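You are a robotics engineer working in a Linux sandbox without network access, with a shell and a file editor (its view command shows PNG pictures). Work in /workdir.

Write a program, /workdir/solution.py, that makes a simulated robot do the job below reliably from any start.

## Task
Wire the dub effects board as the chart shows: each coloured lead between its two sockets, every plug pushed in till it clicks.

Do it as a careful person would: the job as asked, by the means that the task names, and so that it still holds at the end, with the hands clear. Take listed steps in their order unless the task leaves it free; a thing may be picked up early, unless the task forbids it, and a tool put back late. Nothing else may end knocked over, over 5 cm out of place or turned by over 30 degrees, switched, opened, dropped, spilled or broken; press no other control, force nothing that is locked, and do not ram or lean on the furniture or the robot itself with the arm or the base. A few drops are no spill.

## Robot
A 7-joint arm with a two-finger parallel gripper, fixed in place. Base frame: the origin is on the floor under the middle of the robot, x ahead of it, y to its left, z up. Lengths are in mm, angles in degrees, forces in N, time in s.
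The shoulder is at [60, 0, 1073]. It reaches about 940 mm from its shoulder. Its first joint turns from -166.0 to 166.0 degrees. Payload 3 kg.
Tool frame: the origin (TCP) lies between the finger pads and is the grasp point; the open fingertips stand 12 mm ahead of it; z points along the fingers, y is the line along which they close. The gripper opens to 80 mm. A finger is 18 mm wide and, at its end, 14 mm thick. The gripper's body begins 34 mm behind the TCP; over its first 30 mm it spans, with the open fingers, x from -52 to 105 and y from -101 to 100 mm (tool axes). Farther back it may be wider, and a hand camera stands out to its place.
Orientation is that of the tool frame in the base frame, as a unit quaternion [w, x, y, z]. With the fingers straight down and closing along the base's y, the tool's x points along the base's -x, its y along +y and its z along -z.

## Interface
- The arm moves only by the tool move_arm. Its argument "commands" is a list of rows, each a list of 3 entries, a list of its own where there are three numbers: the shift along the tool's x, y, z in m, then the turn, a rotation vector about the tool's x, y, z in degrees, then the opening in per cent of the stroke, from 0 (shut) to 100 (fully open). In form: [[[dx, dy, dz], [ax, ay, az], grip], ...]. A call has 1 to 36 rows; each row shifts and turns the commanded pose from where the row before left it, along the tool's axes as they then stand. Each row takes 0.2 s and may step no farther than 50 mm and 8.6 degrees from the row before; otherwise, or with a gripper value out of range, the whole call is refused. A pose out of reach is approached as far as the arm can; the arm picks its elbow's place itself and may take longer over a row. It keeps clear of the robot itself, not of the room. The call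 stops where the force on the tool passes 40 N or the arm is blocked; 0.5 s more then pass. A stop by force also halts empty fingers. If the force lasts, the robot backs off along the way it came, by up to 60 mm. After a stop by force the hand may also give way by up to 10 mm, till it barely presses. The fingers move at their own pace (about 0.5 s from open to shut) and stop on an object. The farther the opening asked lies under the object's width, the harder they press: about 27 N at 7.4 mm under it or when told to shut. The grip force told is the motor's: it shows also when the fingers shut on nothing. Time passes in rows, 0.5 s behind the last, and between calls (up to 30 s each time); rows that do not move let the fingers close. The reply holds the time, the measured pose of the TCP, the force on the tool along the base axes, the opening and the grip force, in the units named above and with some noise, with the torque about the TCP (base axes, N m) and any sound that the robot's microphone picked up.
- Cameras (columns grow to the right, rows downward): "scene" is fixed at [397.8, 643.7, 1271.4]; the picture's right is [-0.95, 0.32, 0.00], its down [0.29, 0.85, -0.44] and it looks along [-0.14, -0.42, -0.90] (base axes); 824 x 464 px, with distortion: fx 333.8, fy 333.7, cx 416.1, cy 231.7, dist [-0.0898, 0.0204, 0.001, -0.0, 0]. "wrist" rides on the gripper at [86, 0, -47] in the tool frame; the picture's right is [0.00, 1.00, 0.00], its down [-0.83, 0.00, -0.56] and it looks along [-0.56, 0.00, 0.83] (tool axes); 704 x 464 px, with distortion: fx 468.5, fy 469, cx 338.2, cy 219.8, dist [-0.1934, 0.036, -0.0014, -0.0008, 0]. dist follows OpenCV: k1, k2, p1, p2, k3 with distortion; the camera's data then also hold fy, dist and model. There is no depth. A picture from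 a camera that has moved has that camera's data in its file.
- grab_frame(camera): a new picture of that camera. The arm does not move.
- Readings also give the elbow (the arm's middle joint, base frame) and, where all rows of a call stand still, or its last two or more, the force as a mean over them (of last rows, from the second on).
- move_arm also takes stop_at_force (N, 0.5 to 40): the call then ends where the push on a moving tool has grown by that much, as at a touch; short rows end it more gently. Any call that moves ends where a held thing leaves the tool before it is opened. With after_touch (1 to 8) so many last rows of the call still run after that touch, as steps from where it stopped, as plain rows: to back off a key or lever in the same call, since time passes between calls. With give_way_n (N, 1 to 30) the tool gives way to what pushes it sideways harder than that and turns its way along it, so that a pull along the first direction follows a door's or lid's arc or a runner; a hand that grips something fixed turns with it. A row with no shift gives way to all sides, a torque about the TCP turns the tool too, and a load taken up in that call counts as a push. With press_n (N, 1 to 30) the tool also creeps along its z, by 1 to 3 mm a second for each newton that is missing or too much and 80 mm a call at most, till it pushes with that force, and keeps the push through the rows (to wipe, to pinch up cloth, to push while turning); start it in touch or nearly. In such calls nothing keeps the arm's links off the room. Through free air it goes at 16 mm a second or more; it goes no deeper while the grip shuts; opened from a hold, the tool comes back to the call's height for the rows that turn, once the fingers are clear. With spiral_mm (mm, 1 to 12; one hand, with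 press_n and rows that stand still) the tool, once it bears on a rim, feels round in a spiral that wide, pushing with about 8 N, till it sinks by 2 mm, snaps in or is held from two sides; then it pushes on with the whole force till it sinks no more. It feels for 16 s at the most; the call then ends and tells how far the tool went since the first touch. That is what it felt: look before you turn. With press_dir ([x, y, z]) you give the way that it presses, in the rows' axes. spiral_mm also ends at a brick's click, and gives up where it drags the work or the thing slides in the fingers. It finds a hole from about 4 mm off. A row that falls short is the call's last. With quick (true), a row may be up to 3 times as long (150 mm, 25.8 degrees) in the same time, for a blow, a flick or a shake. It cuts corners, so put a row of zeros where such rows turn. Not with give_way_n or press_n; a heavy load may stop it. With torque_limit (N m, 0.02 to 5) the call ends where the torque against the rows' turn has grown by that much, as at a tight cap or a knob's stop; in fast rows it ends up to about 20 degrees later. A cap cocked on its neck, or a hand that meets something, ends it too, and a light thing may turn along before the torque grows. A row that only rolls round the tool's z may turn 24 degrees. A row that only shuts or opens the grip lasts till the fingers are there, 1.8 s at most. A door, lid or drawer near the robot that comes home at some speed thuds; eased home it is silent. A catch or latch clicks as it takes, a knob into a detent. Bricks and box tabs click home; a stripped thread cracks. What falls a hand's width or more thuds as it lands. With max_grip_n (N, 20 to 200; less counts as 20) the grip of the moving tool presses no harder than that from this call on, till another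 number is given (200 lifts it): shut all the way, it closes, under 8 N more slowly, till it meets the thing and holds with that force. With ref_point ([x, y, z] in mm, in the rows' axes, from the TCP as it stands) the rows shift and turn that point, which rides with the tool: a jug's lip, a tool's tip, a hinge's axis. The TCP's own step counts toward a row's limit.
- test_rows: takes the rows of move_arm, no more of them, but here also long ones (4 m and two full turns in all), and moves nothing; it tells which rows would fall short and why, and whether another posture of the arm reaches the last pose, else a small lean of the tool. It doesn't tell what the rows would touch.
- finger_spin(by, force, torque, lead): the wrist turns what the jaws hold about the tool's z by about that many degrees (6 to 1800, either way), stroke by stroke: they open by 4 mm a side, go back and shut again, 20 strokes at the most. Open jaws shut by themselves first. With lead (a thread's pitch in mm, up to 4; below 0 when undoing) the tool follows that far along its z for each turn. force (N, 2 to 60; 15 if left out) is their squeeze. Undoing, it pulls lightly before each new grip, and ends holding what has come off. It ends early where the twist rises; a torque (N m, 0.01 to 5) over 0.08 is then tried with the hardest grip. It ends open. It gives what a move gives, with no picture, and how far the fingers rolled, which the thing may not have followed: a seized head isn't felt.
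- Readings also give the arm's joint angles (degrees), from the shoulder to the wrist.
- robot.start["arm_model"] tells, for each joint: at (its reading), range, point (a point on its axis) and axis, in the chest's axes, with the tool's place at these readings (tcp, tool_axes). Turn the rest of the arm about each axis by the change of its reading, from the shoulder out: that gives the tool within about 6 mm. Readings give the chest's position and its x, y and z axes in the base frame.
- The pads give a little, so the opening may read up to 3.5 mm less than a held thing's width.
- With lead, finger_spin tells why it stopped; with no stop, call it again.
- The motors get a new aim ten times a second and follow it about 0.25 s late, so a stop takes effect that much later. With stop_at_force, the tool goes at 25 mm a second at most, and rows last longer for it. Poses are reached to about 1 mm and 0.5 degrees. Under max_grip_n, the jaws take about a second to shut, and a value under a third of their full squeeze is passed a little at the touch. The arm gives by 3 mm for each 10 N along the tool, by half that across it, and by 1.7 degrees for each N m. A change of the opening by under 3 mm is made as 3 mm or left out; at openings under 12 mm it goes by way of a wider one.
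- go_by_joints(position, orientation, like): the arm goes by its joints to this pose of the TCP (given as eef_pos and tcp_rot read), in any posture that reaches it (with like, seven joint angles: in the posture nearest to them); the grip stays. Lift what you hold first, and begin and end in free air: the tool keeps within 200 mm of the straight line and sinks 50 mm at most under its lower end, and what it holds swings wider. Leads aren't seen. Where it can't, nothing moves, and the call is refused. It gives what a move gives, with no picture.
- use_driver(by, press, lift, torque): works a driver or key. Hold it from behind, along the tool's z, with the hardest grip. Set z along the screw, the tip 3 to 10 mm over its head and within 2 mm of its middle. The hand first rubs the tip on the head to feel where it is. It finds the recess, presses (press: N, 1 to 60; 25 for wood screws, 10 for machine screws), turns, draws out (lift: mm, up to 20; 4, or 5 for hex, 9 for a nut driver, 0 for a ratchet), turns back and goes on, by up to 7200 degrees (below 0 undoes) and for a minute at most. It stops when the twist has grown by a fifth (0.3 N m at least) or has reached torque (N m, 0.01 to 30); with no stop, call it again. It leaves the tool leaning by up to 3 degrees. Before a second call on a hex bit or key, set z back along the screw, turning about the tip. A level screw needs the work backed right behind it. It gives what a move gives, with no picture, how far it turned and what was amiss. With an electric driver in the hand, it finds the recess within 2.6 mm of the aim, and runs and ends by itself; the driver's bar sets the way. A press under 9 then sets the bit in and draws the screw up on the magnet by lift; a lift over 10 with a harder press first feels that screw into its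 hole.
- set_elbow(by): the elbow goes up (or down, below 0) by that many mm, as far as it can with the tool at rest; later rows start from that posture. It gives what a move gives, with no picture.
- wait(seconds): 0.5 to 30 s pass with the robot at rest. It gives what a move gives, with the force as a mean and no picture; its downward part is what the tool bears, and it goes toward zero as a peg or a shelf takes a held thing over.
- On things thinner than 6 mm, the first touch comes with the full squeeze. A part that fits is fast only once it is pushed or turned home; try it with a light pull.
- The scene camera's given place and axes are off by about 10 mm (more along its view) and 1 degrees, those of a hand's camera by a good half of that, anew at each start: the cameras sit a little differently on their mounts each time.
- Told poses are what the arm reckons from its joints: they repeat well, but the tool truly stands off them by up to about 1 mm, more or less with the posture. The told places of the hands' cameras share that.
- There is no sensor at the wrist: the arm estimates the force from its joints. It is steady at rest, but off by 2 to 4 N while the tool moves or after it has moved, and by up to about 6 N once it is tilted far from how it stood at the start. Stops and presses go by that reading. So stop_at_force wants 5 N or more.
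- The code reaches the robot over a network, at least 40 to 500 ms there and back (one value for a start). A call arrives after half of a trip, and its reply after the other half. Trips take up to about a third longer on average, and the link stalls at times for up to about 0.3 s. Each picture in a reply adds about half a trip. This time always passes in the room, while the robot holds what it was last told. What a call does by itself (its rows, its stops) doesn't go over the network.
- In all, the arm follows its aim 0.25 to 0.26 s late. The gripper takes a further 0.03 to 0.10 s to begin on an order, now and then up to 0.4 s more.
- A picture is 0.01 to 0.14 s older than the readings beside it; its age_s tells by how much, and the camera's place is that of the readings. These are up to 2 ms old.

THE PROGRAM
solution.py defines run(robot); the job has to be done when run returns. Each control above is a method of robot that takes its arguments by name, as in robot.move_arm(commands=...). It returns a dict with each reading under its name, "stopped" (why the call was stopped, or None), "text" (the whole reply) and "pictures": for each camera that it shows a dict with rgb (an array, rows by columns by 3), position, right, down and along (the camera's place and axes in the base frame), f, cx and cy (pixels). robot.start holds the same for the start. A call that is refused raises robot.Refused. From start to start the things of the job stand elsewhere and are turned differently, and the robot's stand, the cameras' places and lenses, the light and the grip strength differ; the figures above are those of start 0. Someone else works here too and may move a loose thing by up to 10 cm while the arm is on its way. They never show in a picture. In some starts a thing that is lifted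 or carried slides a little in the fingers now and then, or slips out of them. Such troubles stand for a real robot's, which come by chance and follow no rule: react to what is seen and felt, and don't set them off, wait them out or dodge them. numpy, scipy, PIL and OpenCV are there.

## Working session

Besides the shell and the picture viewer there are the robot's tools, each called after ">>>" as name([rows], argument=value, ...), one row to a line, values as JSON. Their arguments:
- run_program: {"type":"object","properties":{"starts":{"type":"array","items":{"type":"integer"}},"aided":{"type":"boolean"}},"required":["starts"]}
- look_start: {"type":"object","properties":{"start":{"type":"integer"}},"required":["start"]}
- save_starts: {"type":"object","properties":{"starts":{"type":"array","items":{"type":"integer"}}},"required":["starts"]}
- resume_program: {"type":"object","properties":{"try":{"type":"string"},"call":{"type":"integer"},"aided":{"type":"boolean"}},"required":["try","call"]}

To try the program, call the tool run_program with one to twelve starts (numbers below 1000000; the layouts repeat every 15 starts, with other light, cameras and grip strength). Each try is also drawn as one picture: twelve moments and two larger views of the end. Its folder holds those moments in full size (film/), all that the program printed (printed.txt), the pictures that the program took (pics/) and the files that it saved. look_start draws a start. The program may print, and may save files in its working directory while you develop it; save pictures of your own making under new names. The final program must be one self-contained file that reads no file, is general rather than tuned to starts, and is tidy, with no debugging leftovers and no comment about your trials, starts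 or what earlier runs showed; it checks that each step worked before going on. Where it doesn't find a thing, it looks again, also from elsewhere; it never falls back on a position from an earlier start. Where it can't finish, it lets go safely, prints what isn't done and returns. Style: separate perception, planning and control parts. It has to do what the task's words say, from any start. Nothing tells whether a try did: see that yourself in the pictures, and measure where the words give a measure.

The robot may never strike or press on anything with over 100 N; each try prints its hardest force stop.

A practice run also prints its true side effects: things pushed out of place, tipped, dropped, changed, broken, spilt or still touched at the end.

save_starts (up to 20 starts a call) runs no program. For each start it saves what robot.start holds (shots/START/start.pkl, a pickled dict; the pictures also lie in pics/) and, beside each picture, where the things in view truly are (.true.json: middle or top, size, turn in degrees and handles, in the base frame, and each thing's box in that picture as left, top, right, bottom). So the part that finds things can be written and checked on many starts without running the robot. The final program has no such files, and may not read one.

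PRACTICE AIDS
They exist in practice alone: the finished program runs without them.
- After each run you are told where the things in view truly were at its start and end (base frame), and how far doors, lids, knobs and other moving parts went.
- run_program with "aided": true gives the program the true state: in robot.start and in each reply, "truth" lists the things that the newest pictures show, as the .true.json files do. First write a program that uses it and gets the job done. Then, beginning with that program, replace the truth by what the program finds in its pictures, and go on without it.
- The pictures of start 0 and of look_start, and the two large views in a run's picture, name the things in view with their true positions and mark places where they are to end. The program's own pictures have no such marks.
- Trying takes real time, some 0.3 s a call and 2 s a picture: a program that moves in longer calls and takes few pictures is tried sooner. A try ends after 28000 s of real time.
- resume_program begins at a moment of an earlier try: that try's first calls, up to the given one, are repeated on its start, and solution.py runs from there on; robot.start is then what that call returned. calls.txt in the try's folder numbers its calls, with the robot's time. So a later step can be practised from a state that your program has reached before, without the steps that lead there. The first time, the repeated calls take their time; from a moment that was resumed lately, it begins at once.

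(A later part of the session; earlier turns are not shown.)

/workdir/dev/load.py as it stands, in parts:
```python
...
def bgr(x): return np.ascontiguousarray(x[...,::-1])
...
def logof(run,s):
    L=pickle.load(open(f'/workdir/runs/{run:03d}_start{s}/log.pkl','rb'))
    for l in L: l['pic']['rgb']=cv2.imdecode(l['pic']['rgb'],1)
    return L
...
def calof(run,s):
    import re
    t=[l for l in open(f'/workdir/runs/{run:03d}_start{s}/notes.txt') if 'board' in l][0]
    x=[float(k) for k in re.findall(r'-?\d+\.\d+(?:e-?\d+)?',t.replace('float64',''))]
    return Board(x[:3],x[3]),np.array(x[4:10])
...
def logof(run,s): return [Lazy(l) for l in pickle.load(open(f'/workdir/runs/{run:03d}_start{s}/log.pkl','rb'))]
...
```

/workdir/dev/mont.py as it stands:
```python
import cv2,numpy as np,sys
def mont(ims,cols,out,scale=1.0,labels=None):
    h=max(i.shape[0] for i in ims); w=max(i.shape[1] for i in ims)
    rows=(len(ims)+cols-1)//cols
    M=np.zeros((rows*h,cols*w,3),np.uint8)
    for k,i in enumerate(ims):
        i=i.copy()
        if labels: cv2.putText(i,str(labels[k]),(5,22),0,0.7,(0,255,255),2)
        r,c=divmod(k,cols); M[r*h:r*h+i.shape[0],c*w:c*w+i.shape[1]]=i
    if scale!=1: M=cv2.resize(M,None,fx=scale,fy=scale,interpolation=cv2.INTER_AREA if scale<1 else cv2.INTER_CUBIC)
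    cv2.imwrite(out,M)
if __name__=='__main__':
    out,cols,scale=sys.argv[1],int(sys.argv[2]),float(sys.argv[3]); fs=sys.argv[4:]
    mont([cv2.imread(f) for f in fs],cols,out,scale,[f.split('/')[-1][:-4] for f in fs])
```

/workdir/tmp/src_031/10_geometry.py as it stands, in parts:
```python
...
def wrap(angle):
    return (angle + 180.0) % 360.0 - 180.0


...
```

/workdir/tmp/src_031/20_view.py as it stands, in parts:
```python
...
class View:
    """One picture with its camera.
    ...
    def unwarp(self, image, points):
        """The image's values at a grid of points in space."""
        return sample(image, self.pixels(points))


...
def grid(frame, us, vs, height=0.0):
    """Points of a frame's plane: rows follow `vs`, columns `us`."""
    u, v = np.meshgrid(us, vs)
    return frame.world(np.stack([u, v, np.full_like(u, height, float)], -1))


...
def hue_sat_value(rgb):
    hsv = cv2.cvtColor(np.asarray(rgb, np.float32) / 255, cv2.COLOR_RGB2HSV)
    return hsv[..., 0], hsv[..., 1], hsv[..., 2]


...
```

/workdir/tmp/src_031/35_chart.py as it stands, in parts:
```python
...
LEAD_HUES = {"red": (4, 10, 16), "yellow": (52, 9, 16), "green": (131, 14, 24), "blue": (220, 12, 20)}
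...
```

View /workdir/tmp/a.png

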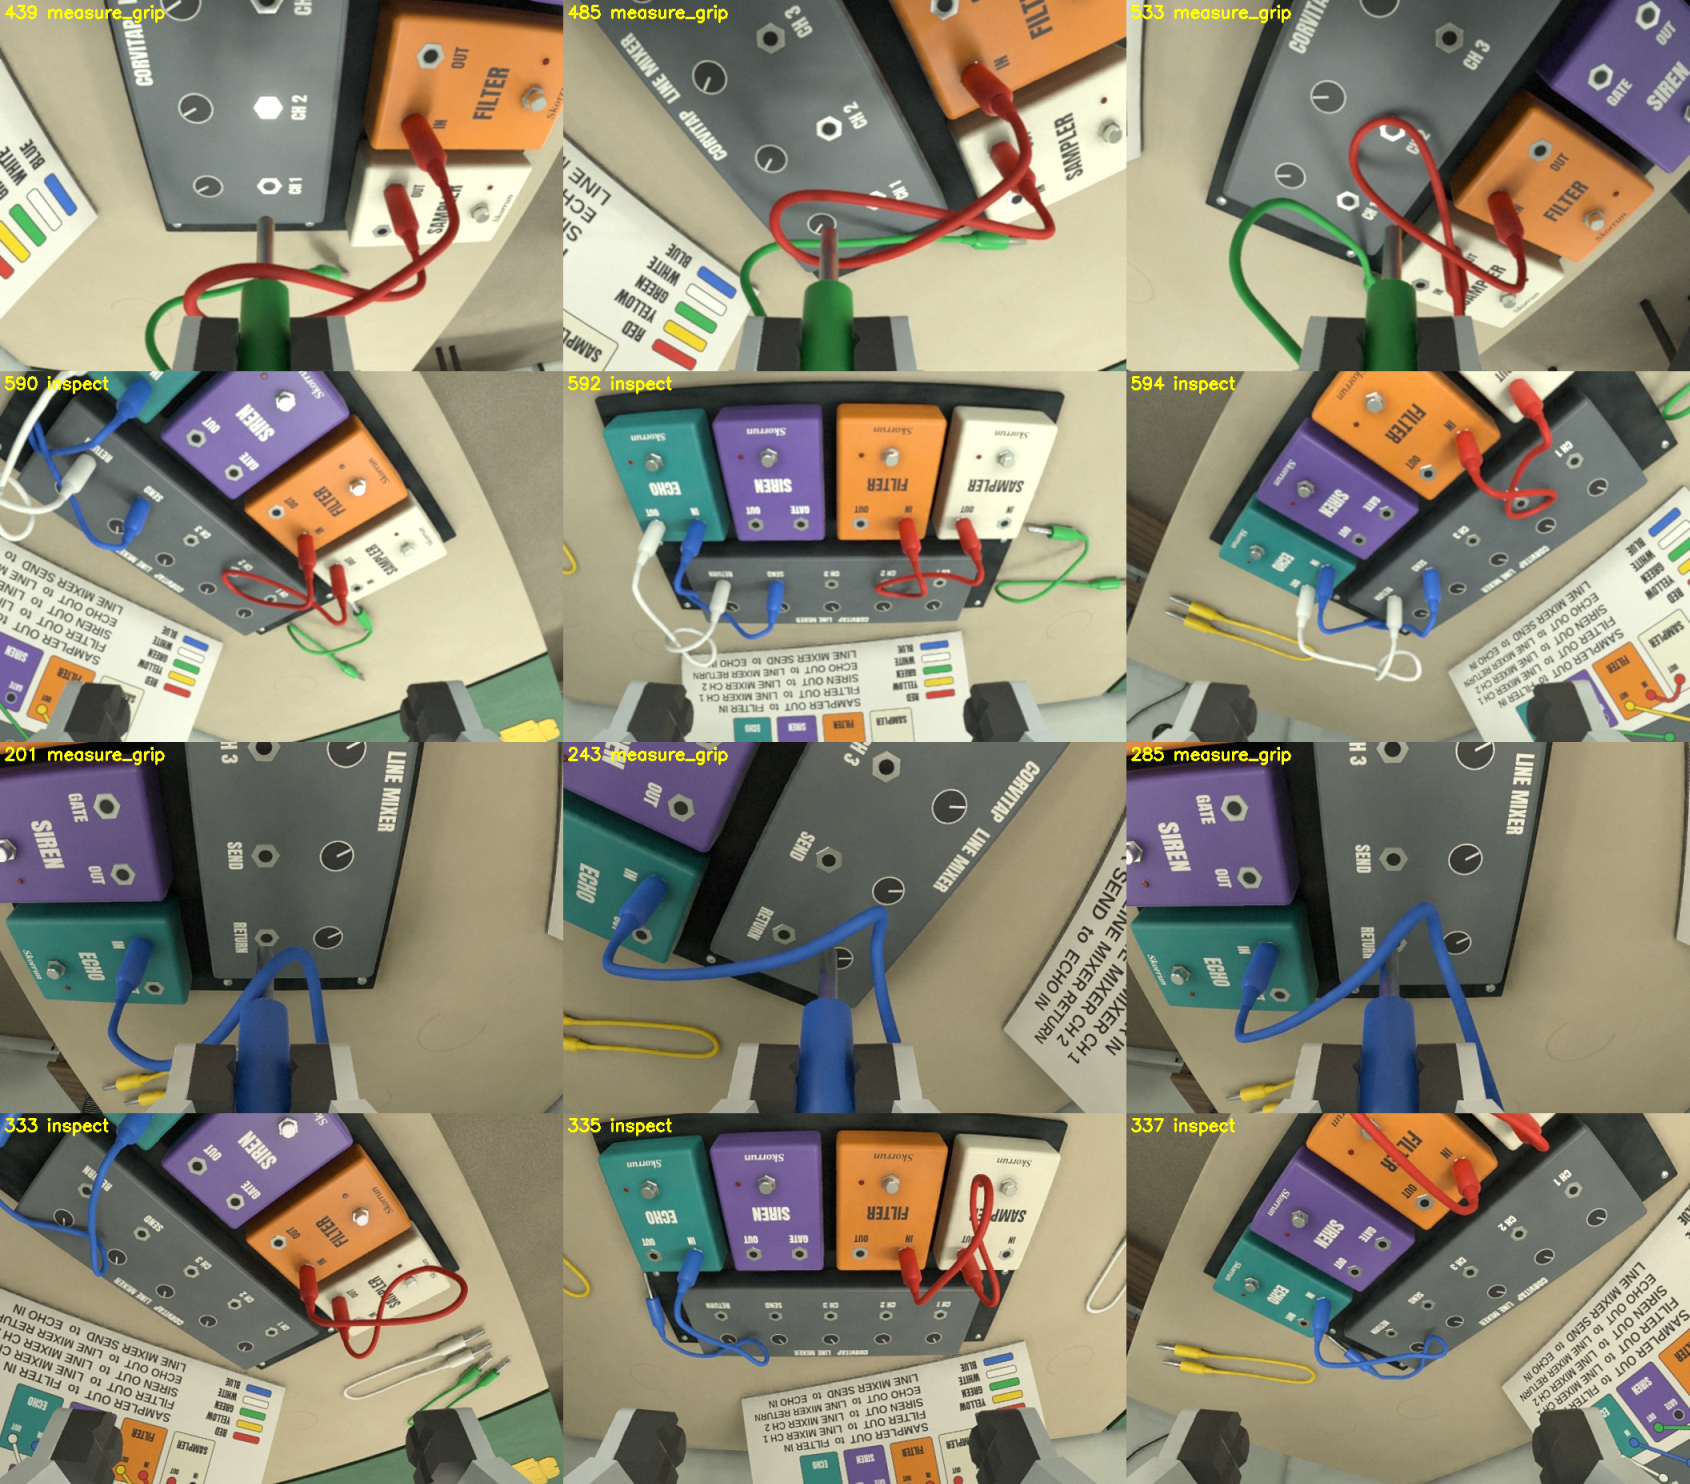

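```bash
cd /workdir && cat dev/load.py | head -40; cat > tmp/t70.py <<'P'
exec(open('/workdir/dev/load.py').read())
import glob,re,os
# collect every first feed: pictures before it and outcome
out=[]
for r in ('021','027','028','030','031'):
    for d in sorted(glob.glob(f'runs/{r}_start*')):
        s=int(d.split('start')[1]); L=pickle.load(open(d+'/log.pkl','rb'))
        lines=open(d+'/notes.txt').read().split('\n'); seen={}
        for i,l in enumerate(lines):
            m=re.match(r'\[(\d+)\] feed_pin (.*) yaw',l)
            if not m: continue
            c,sock=int(m[1]),m[2]
            nxt=[x for x in lines[i:] if 'push_home' in x][:2]
            ok=' True ' in nxt[0]; ok2=ok or (len(nxt)>1 and sock in nxt[1] and ' True ' in nxt[1])
            pics=[p for p in L if p['call']<c and p['tag'].endswith('measure_grip')]
            last=pics[-1]['call']; pics=[p for p in pics if p['call']>=last-4 and 'insert' in p['tag']]
            seen[sock]=seen.get(sock,0)+1
            out.append(dict(run=r,start=s,call=c,sock=sock,n=seen[sock],ok=ok,ok2=ok2,pics=pics))
pickle.dump(out,open('tmp/feeds.pkl','wb'))
print(len(out),sum(not o['ok'] for o in out),sum(not o['ok'] and o['n']==1 for o in out))
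ims=[];lab=[]
for o in out:
    if not o['ok'] and o['n']==1:
        for p in o['pics'][-2:]:
            im=bgr(p['pic']['rgb'])[:,120:560]; ims.append(np.uint8(255*(im/255)**0.8)); lab.append(f"{o['start']} {p['call']} {o['sock']}")
mont(ims,6,'tmp/a.png',0.62,lab)
P
python3 tmp/t70.py
```

```text
import glob,pickle,json,sys
sys.path.insert(0,'/workdir/dev')
from mont import mont
for _f in sorted(glob.glob('/workdir/src/*.py')):
    exec(compile(open(_f).read(),_f,'exec'),globals())
np.set_printoptions(precision=2, suppress=True, linewidth=160)
def bgr(x): return np.ascontiguousarray(x[...,::-1])
def loadlog(run):
    L=pickle.load(open(glob.glob(f'/workdir/runs/{run:03d}_*/log.pkl')[0],'rb'))
    for l in L: l['pic']['rgb']=cv2.imdecode(l['pic']['rgb'],1)
    return L
def toolpose(l):
    w,x,y,z=l['state']['tcp_rot']; return Pose(np.array(l['state']['eef_pos']),Rotation.from_quat([x,y,z,w]).as_matrix())
def logof(run,s):
    L=pickle.load(open(f'/workdir/runs/{run:03d}_start{s}/log.pkl','rb'))
    for l in L: l['pic']['rgb']=cv2.imdecode(l['pic']['rgb'],1)
    return L
def flat_truth(truth,colour):
    """initial plugs: direction away from the lead's centre"""
    lead=[t for t in truth if t['name']==colour+' patch lead']
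    out=[]
    for t in truth:
        if t['name']==colour+' plug' and lead:
            c=np.array(t['centre']); a=max((level(t['yaw']+k*90) for k in range(4)),key=lambda a:a@(c-np.array(lead[0]['centre'])))
            out.append(Plug(c+39*a,a))
    return out
S8=(19,20,27,33,7,10,8,2,21,14)
def calof(run,s):
    import re
    t=[l for l in open(f'/workdir/runs/{run:03d}_start{s}/notes.txt') if 'board' in l][0]
    x=[float(k) for k in re.findall(r'-?\d+\.\d+(?:e-?\d+)?',t.replace('float64',''))]
    return Board(x[:3],x[3]),np.array(x[4:10])
class Lazy(dict):
    def __getitem__(s,k):
        v=dict.__getitem__(s,k)
        return dict(v,rgb=cv2.imdecode(v['rgb'],1)) if k=='pic' else v
def logof(run,s): return [Lazy(l) for l in pickle.load(open(f'/workdir/runs/{run:03d}_start{s}/log.pkl','rb'))]
def true_held(l):
    P=toolpose(l); ts=[t for t in l['truth'] if t['name'].endswith('plug')]
    if not ts: return None,None
644 31 16Traceback (most recent call last):
  File "/workdir/tmp/t70.py", line 25, in <module>
    im=bgr(p['pic']['rgb'])[:,120:560]; ims.append(np.uint8(255*(im/255)**0.8)); lab.append(f"{o['start']} {p['call']} {o['sock']}")
       ~~~~~~~~~~~~~~~~~~~~^^^^^^^^^^^
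IndexError: too many indices for array: array is 1-dimensional, but 2 were indexed
```

View /workdir/tmp/a.png

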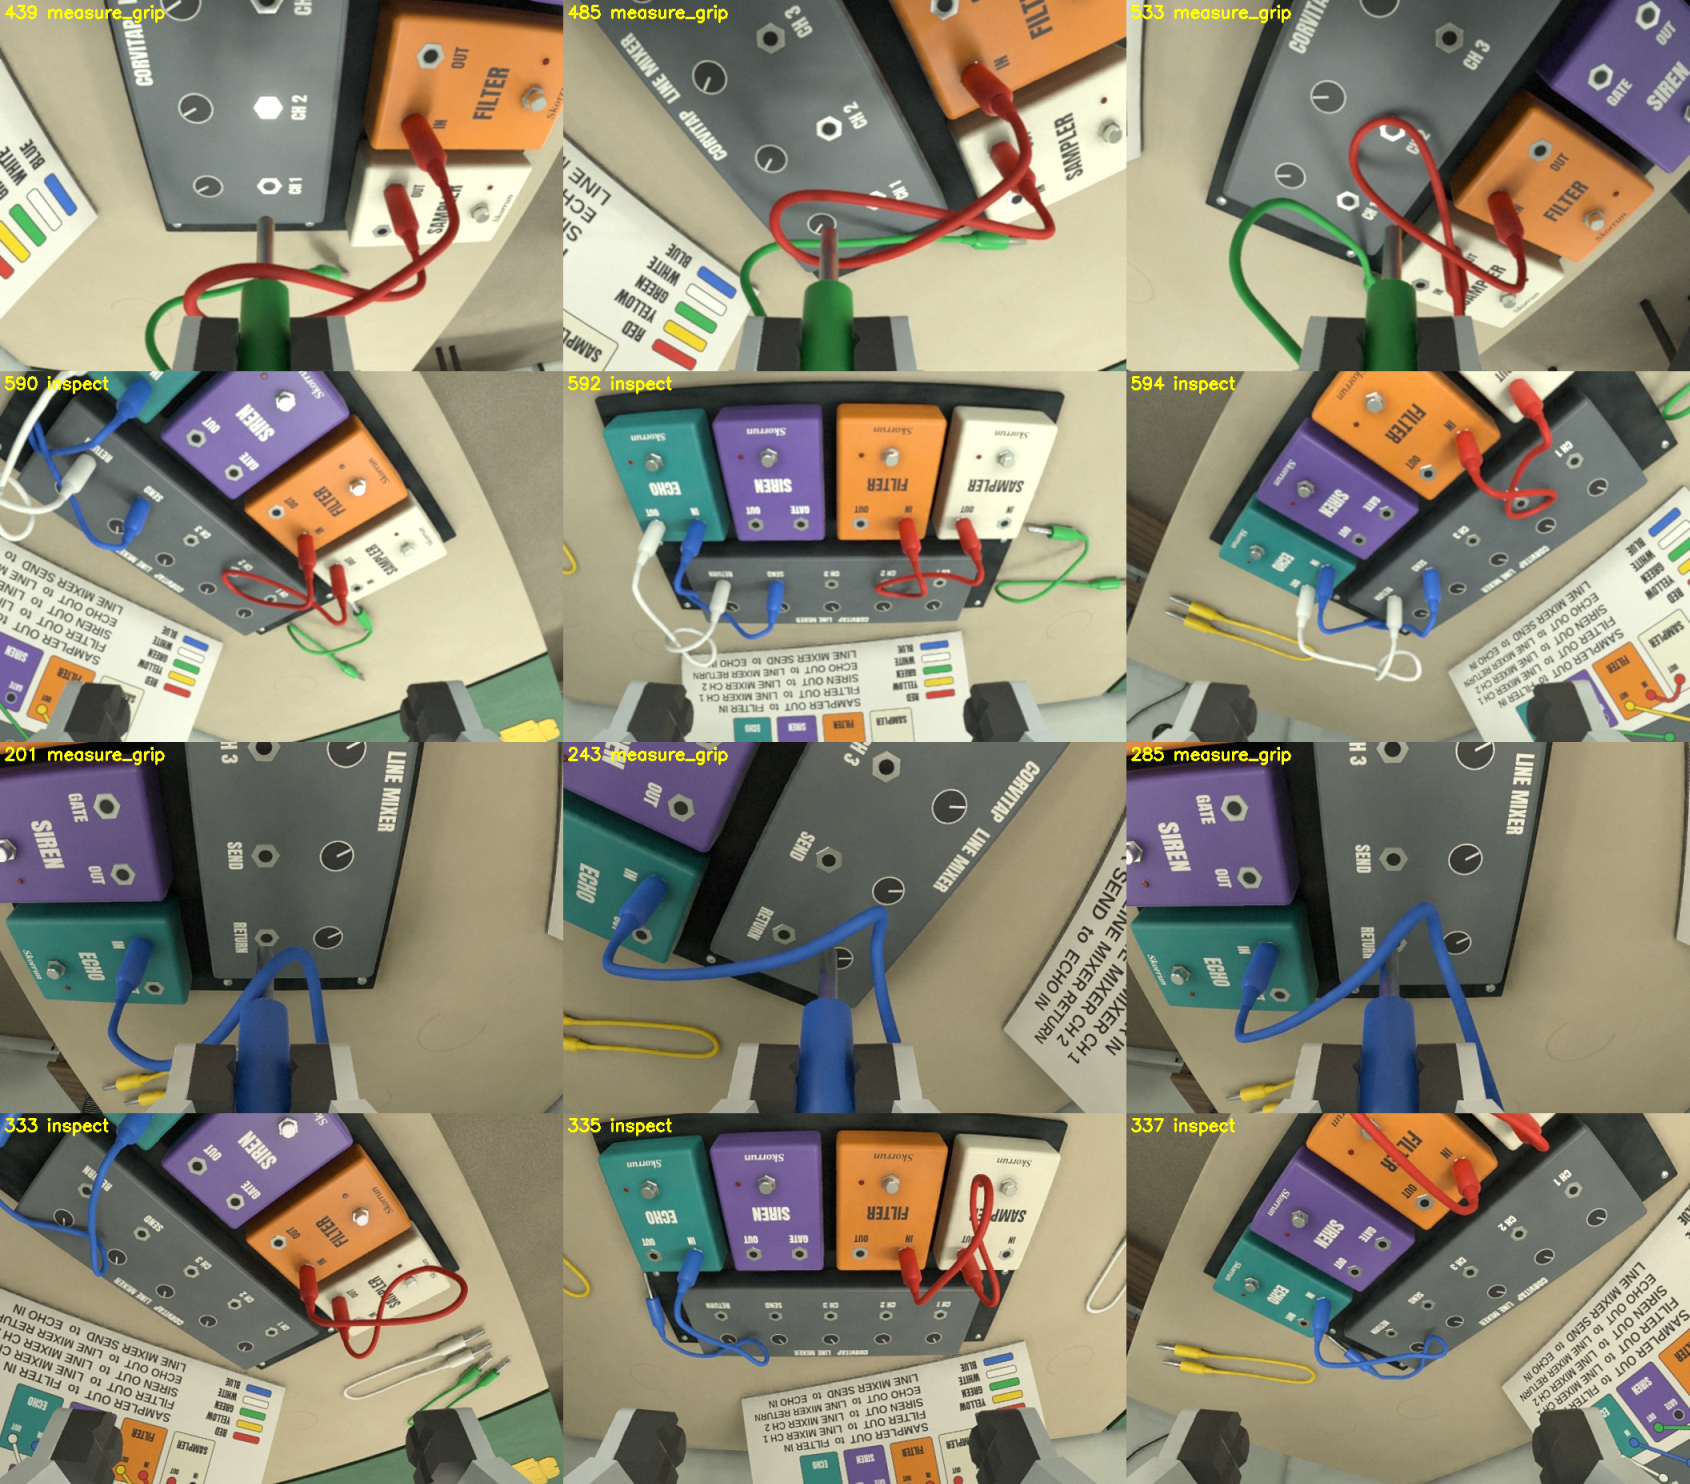

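```bash
cd /workdir && sed -i "s/bgr(p\['pic'\]\['rgb'\])/bgr(cv2.imdecode(p['pic']['rgb'],1))/" tmp/t70.py && python3 tmp/t70.py
```

```text
644 31 16
```

View /workdir/tmp/a.png

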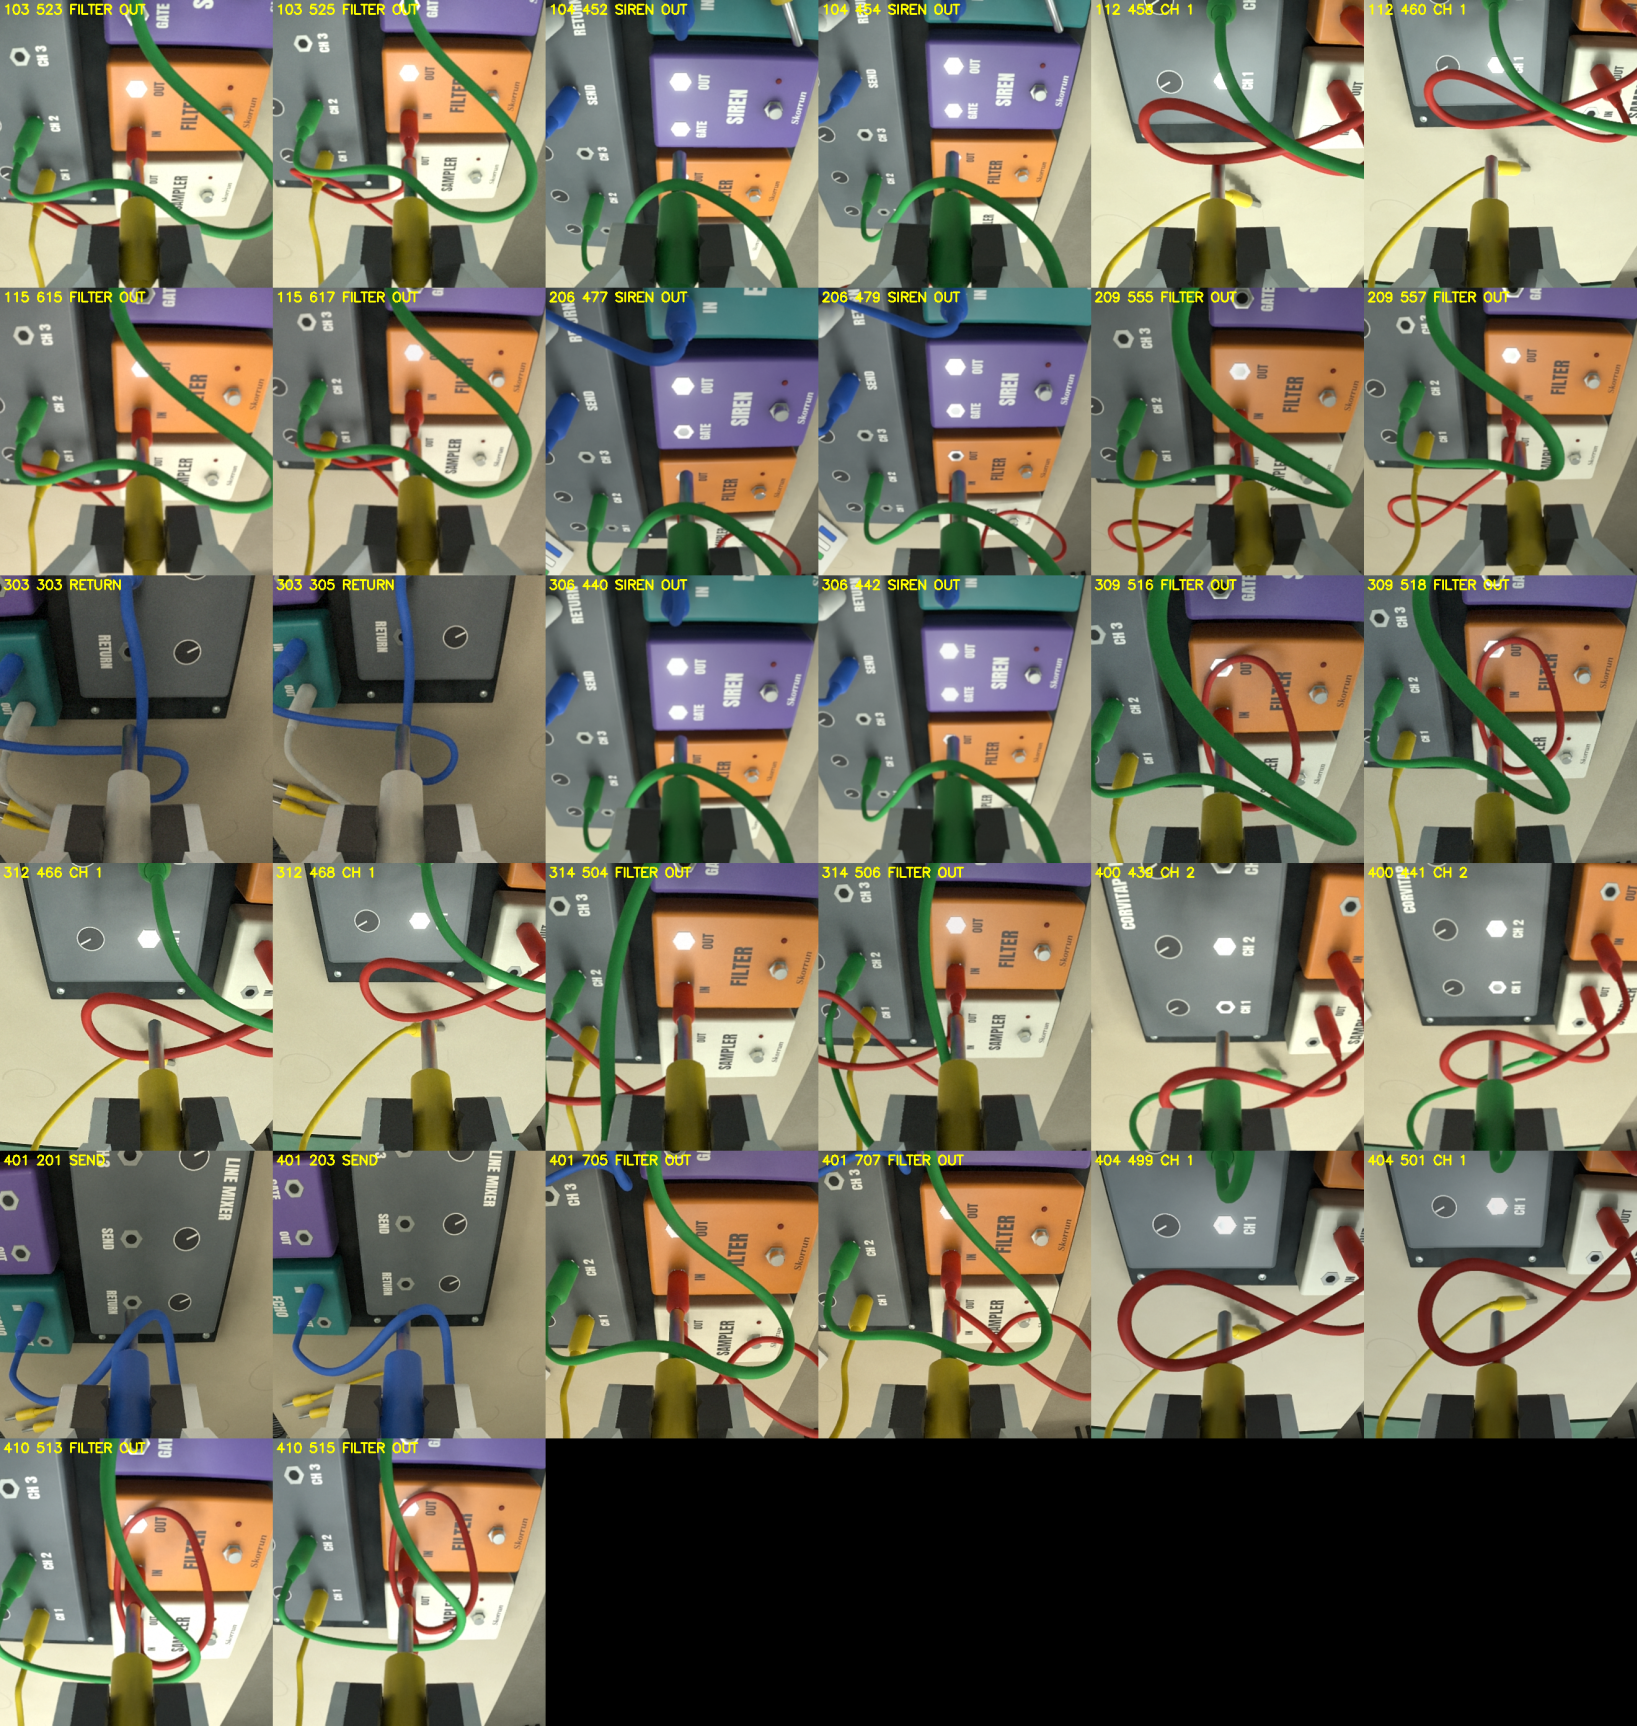

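```bash
cd /workdir && sed -n 1,75p src/40_plugs.py; cat > tmp/t71.py <<'P'
exec(open('/workdir/dev/load.py').read())
for s in (402,406,408):
    L=logof(31,s); b,m=calof(31,s)
    for l in L:
        if 'find_leads' in l['tag']:
            v=View(l['pic'],m)
            for c in ('red','green','blue','yellow'):
                st=np.arange(-600,600,1.0); sv=np.arange(-200,300,1.0)
                hue,sat,val=hue_sat_value(v.unwarp(v.rgb,grid(b,st,sv,-37.0)))
                mid,_,w=LEAD_HUES[c]; mk=np.uint8((abs(wrap(hue-mid))<w)&(sat>0.5)&(abs(st)[None]>200)&(sv[:,None]<170))
                n,lab,stats,_=cv2.connectedComponentsWithStats(mk)
                if n<2: continue
                k=1+np.argmax(stats[1:,4])
                if stats[k,4]<1500: continue
                cs=cv2.findContours(np.uint8(lab==k),cv2.RETR_EXTERNAL,cv2.CHAIN_APPROX_NONE)[0][0]
                print(s,c,stats[k,4],np.round(cv2.minAreaRect(cs)[1]),round(cv2.arcLength(cv2.approxPolyDP(cs,1.5,True),True)/2))
P
python3 tmp/t71.py
```

```text
# --------------------------------------------------------------------- perception: the plugs

def whiteness(view):
    """White plastic is less yellow than the table, in the light as in the shade."""
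    rgb = cv2.GaussianBlur(view.rgb.astype(np.float32), (0, 0), 0.9)
    tint = tint_of(rgb) - tint_of(view.table)
    table = tint[np.linalg.norm(tint, axis=2) < 0.06]
    blue, green = np.moveaxis(tint - (np.median(table, axis=0) if len(table) > 2000 else 0), 2, 0)
    light = rgb[..., 1] / view.table[1]
    neutral = ramp(blue, 0.05, 0.12) * ramp(np.abs(green + 0.04), 0.12, 0.07) * ramp(light, 0.3, 0.45)
    return np.maximum(neutral * ramp(blue - 0.08 * ramp(light, 0.7, 1.0), 0.31, 0.25), ramp(rgb.min(axis=2), 232, 246))


def lead_mask(view, colour):
    """How much each pixel looks like this lead, from 0 to 1."""
    if colour not in view.masks and colour == "white":
        view.masks[colour] = whiteness(view)
    elif colour not in view.masks:
        hue, sat, value = hue_sat_value(cv2.GaussianBlur(view.rgb, (0, 0), 0.7))
        least = 0.48 if colour == "yellow" else 0.38
        mask = near_hue(hue, *LEAD_HUES[colour]) * ramp(sat, least, least + 0.14) * ramp(value, 0.03, 0.08)
        brightest = cv2.dilate(mask * value, np.ones((5, 5), np.uint8))     # colour bleeds into a dark ground
        view.masks[colour] = mask * ramp(value / (brightest + 0.01), 0.4, 0.65)
    return view.masks[colour]


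# Points of a plug's outline: along its sides as (distance from the tip, radius), round the
# barrel's shoulder and round the tip as angles from the middle.
SIDES = np.array([(s, BARREL_RADIUS) for s in (32.5, 35, 37.5, 41, 45, 50, 55, 60)]
                 + [(68, 4.3), (72, 3.9), (76, 3.5)] + [(s, PIN_RADIUS) for s in (4, 8, 12, 16, 20)])
SHOULDER_ANGLES = np.array([-58, -44, -32, 32, 44, 58])
TIP_ANGLES = np.array([-40, -20, 0, 20, 40])
BARREL, BOOT, PIN, SHOULDER, TIP = range(5)
OUTLINE_PART = np.array(2 * (8 * [BARREL] + 3 * [BOOT] + 5 * [PIN]) + 6 * [SHOULDER] + 5 * [TIP])


def outline(view, tips, axes):
    """The outlines of plugs (n of them) in a picture: pixels and outward steps of 1 mm, (n, k, 2)."""
    tips, axes = tips[:, None], axes[:, None]
    offset = view.at - tips
    ahead = np.sum(offset * axes, -1, keepdims=True)
    away = np.maximum(np.linalg.norm(offset - ahead * axes, axis=-1, keepdims=True), 1.1 * BARREL_RADIUS)
    facing = unit(offset - ahead * axes)
    side = np.cross(axes, facing)
    s, radius = SIDES[:, :1], SIDES[:, 1:]
    points, normals = [], []
    for sign in (1, -1):
        normals.append(radius / away * facing + sign * np.sqrt(1 - (radius / away) ** 2) * side)
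        points.append(tips - s * axes + radius * normals[-1])
    half = np.where(ahead + PIN_LENGTH < 0, 1.0, -1.0)
    angles = SHOULDER_ANGLES[:, None]
    rim = (BARREL_RADIUS - 0.4) * (half * cosd(angles) * facing + sind(angles) * side)
    points.append(tips - (PIN_LENGTH + 0.4) * axes + rim)
    outward = np.cross(half * cosd(angles) * side - sind(angles) * facing, view.at - points[-1])
    normals.append(unit(outward * np.sign(np.sum(outward * axes, -1, keepdims=True))))
    ball = tips - PIN_RADIUS * axes
    onward = unit(np.cross(unit(view.at - ball), side))
    onward *= np.sign(np.sum(onward * axes, -1, keepdims=True))
    normals.append(cosd(TIP_ANGLES[:, None]) * onward + sind(TIP_ANGLES[:, None]) * side)
    points.append(ball + PIN_RADIUS * normals[-1])
    points, normals = np.concatenate(points, 1), np.concatenate(normals, 1)
    pixels = view.pixels(points)
    return pixels, view.pixels(points + normals) - pixels


def outline_of(view, plug):
    return [part[0] for part in outline(view, plug.tip[None], plug.axis[None])]


def plug_fit(views, colour, tips, axes, margin):
    """How well plugs fit the lead's colour, up to 1: coloured `margin` inside the outline, not outside."""
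    total, seen = np.zeros(len(tips)), np.zeros(len(tips))
    for view in views:
        mask = lead_mask(view, colour)
402 red 2867 [197.  56.] 425
402 green 2366 [195.  55.] 439
402 blue 2629 [196.  55.] 424
402 yellow 3488 [198.  57.] 426
406 red 2765 [196.  55.] 425
408 green 2126 [ 54. 193.] 420
408 yellow 3295 [197.  56.] 425
```

```bash
cd /workdir && cat > tmp/t72.py <<'P'
exec(open('/workdir/dev/load.py').read())
out=pickle.load(open('tmp/feeds.pkl','rb'))
from collections import Counter
print(Counter((o['sock'],o['ok']) for o in out if o['n']==1))
sock=sys.argv[1]; ims=[];lab=[]
for o in out:
    if o['ok'] and o['n']==1 and o['sock']==sock and o['pics']:
        p=o['pics'][-1]
        im=bgr(cv2.imdecode(p['pic']['rgb'],1))[:,120:560]; ims.append(np.uint8(255*(im/255)**0.8)); lab.append(f"{o['start']} {p['call']}")
mont(ims[-48:],8,'tmp/a.png',0.5,lab[-48:])
P
python3 tmp/t72.py "FILTER OUT"
```

```text
Counter({('ECHO IN', True): 60, ('SAMPLER OUT', True): 60, ('SEND', True): 59, ('FILTER IN', True): 59, ('ECHO OUT', True): 59, ('CH 2', True): 59, ('RETURN', True): 58, ('SIREN OUT', True): 57, ('CH 1', True): 57, ('FILTER OUT', True): 53, ('FILTER OUT', False): 7, ('SIREN OUT', False): 3, ('CH 1', False): 3, ('RETURN', False): 1, ('CH 2', False): 1, ('SEND', False): 1})
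```

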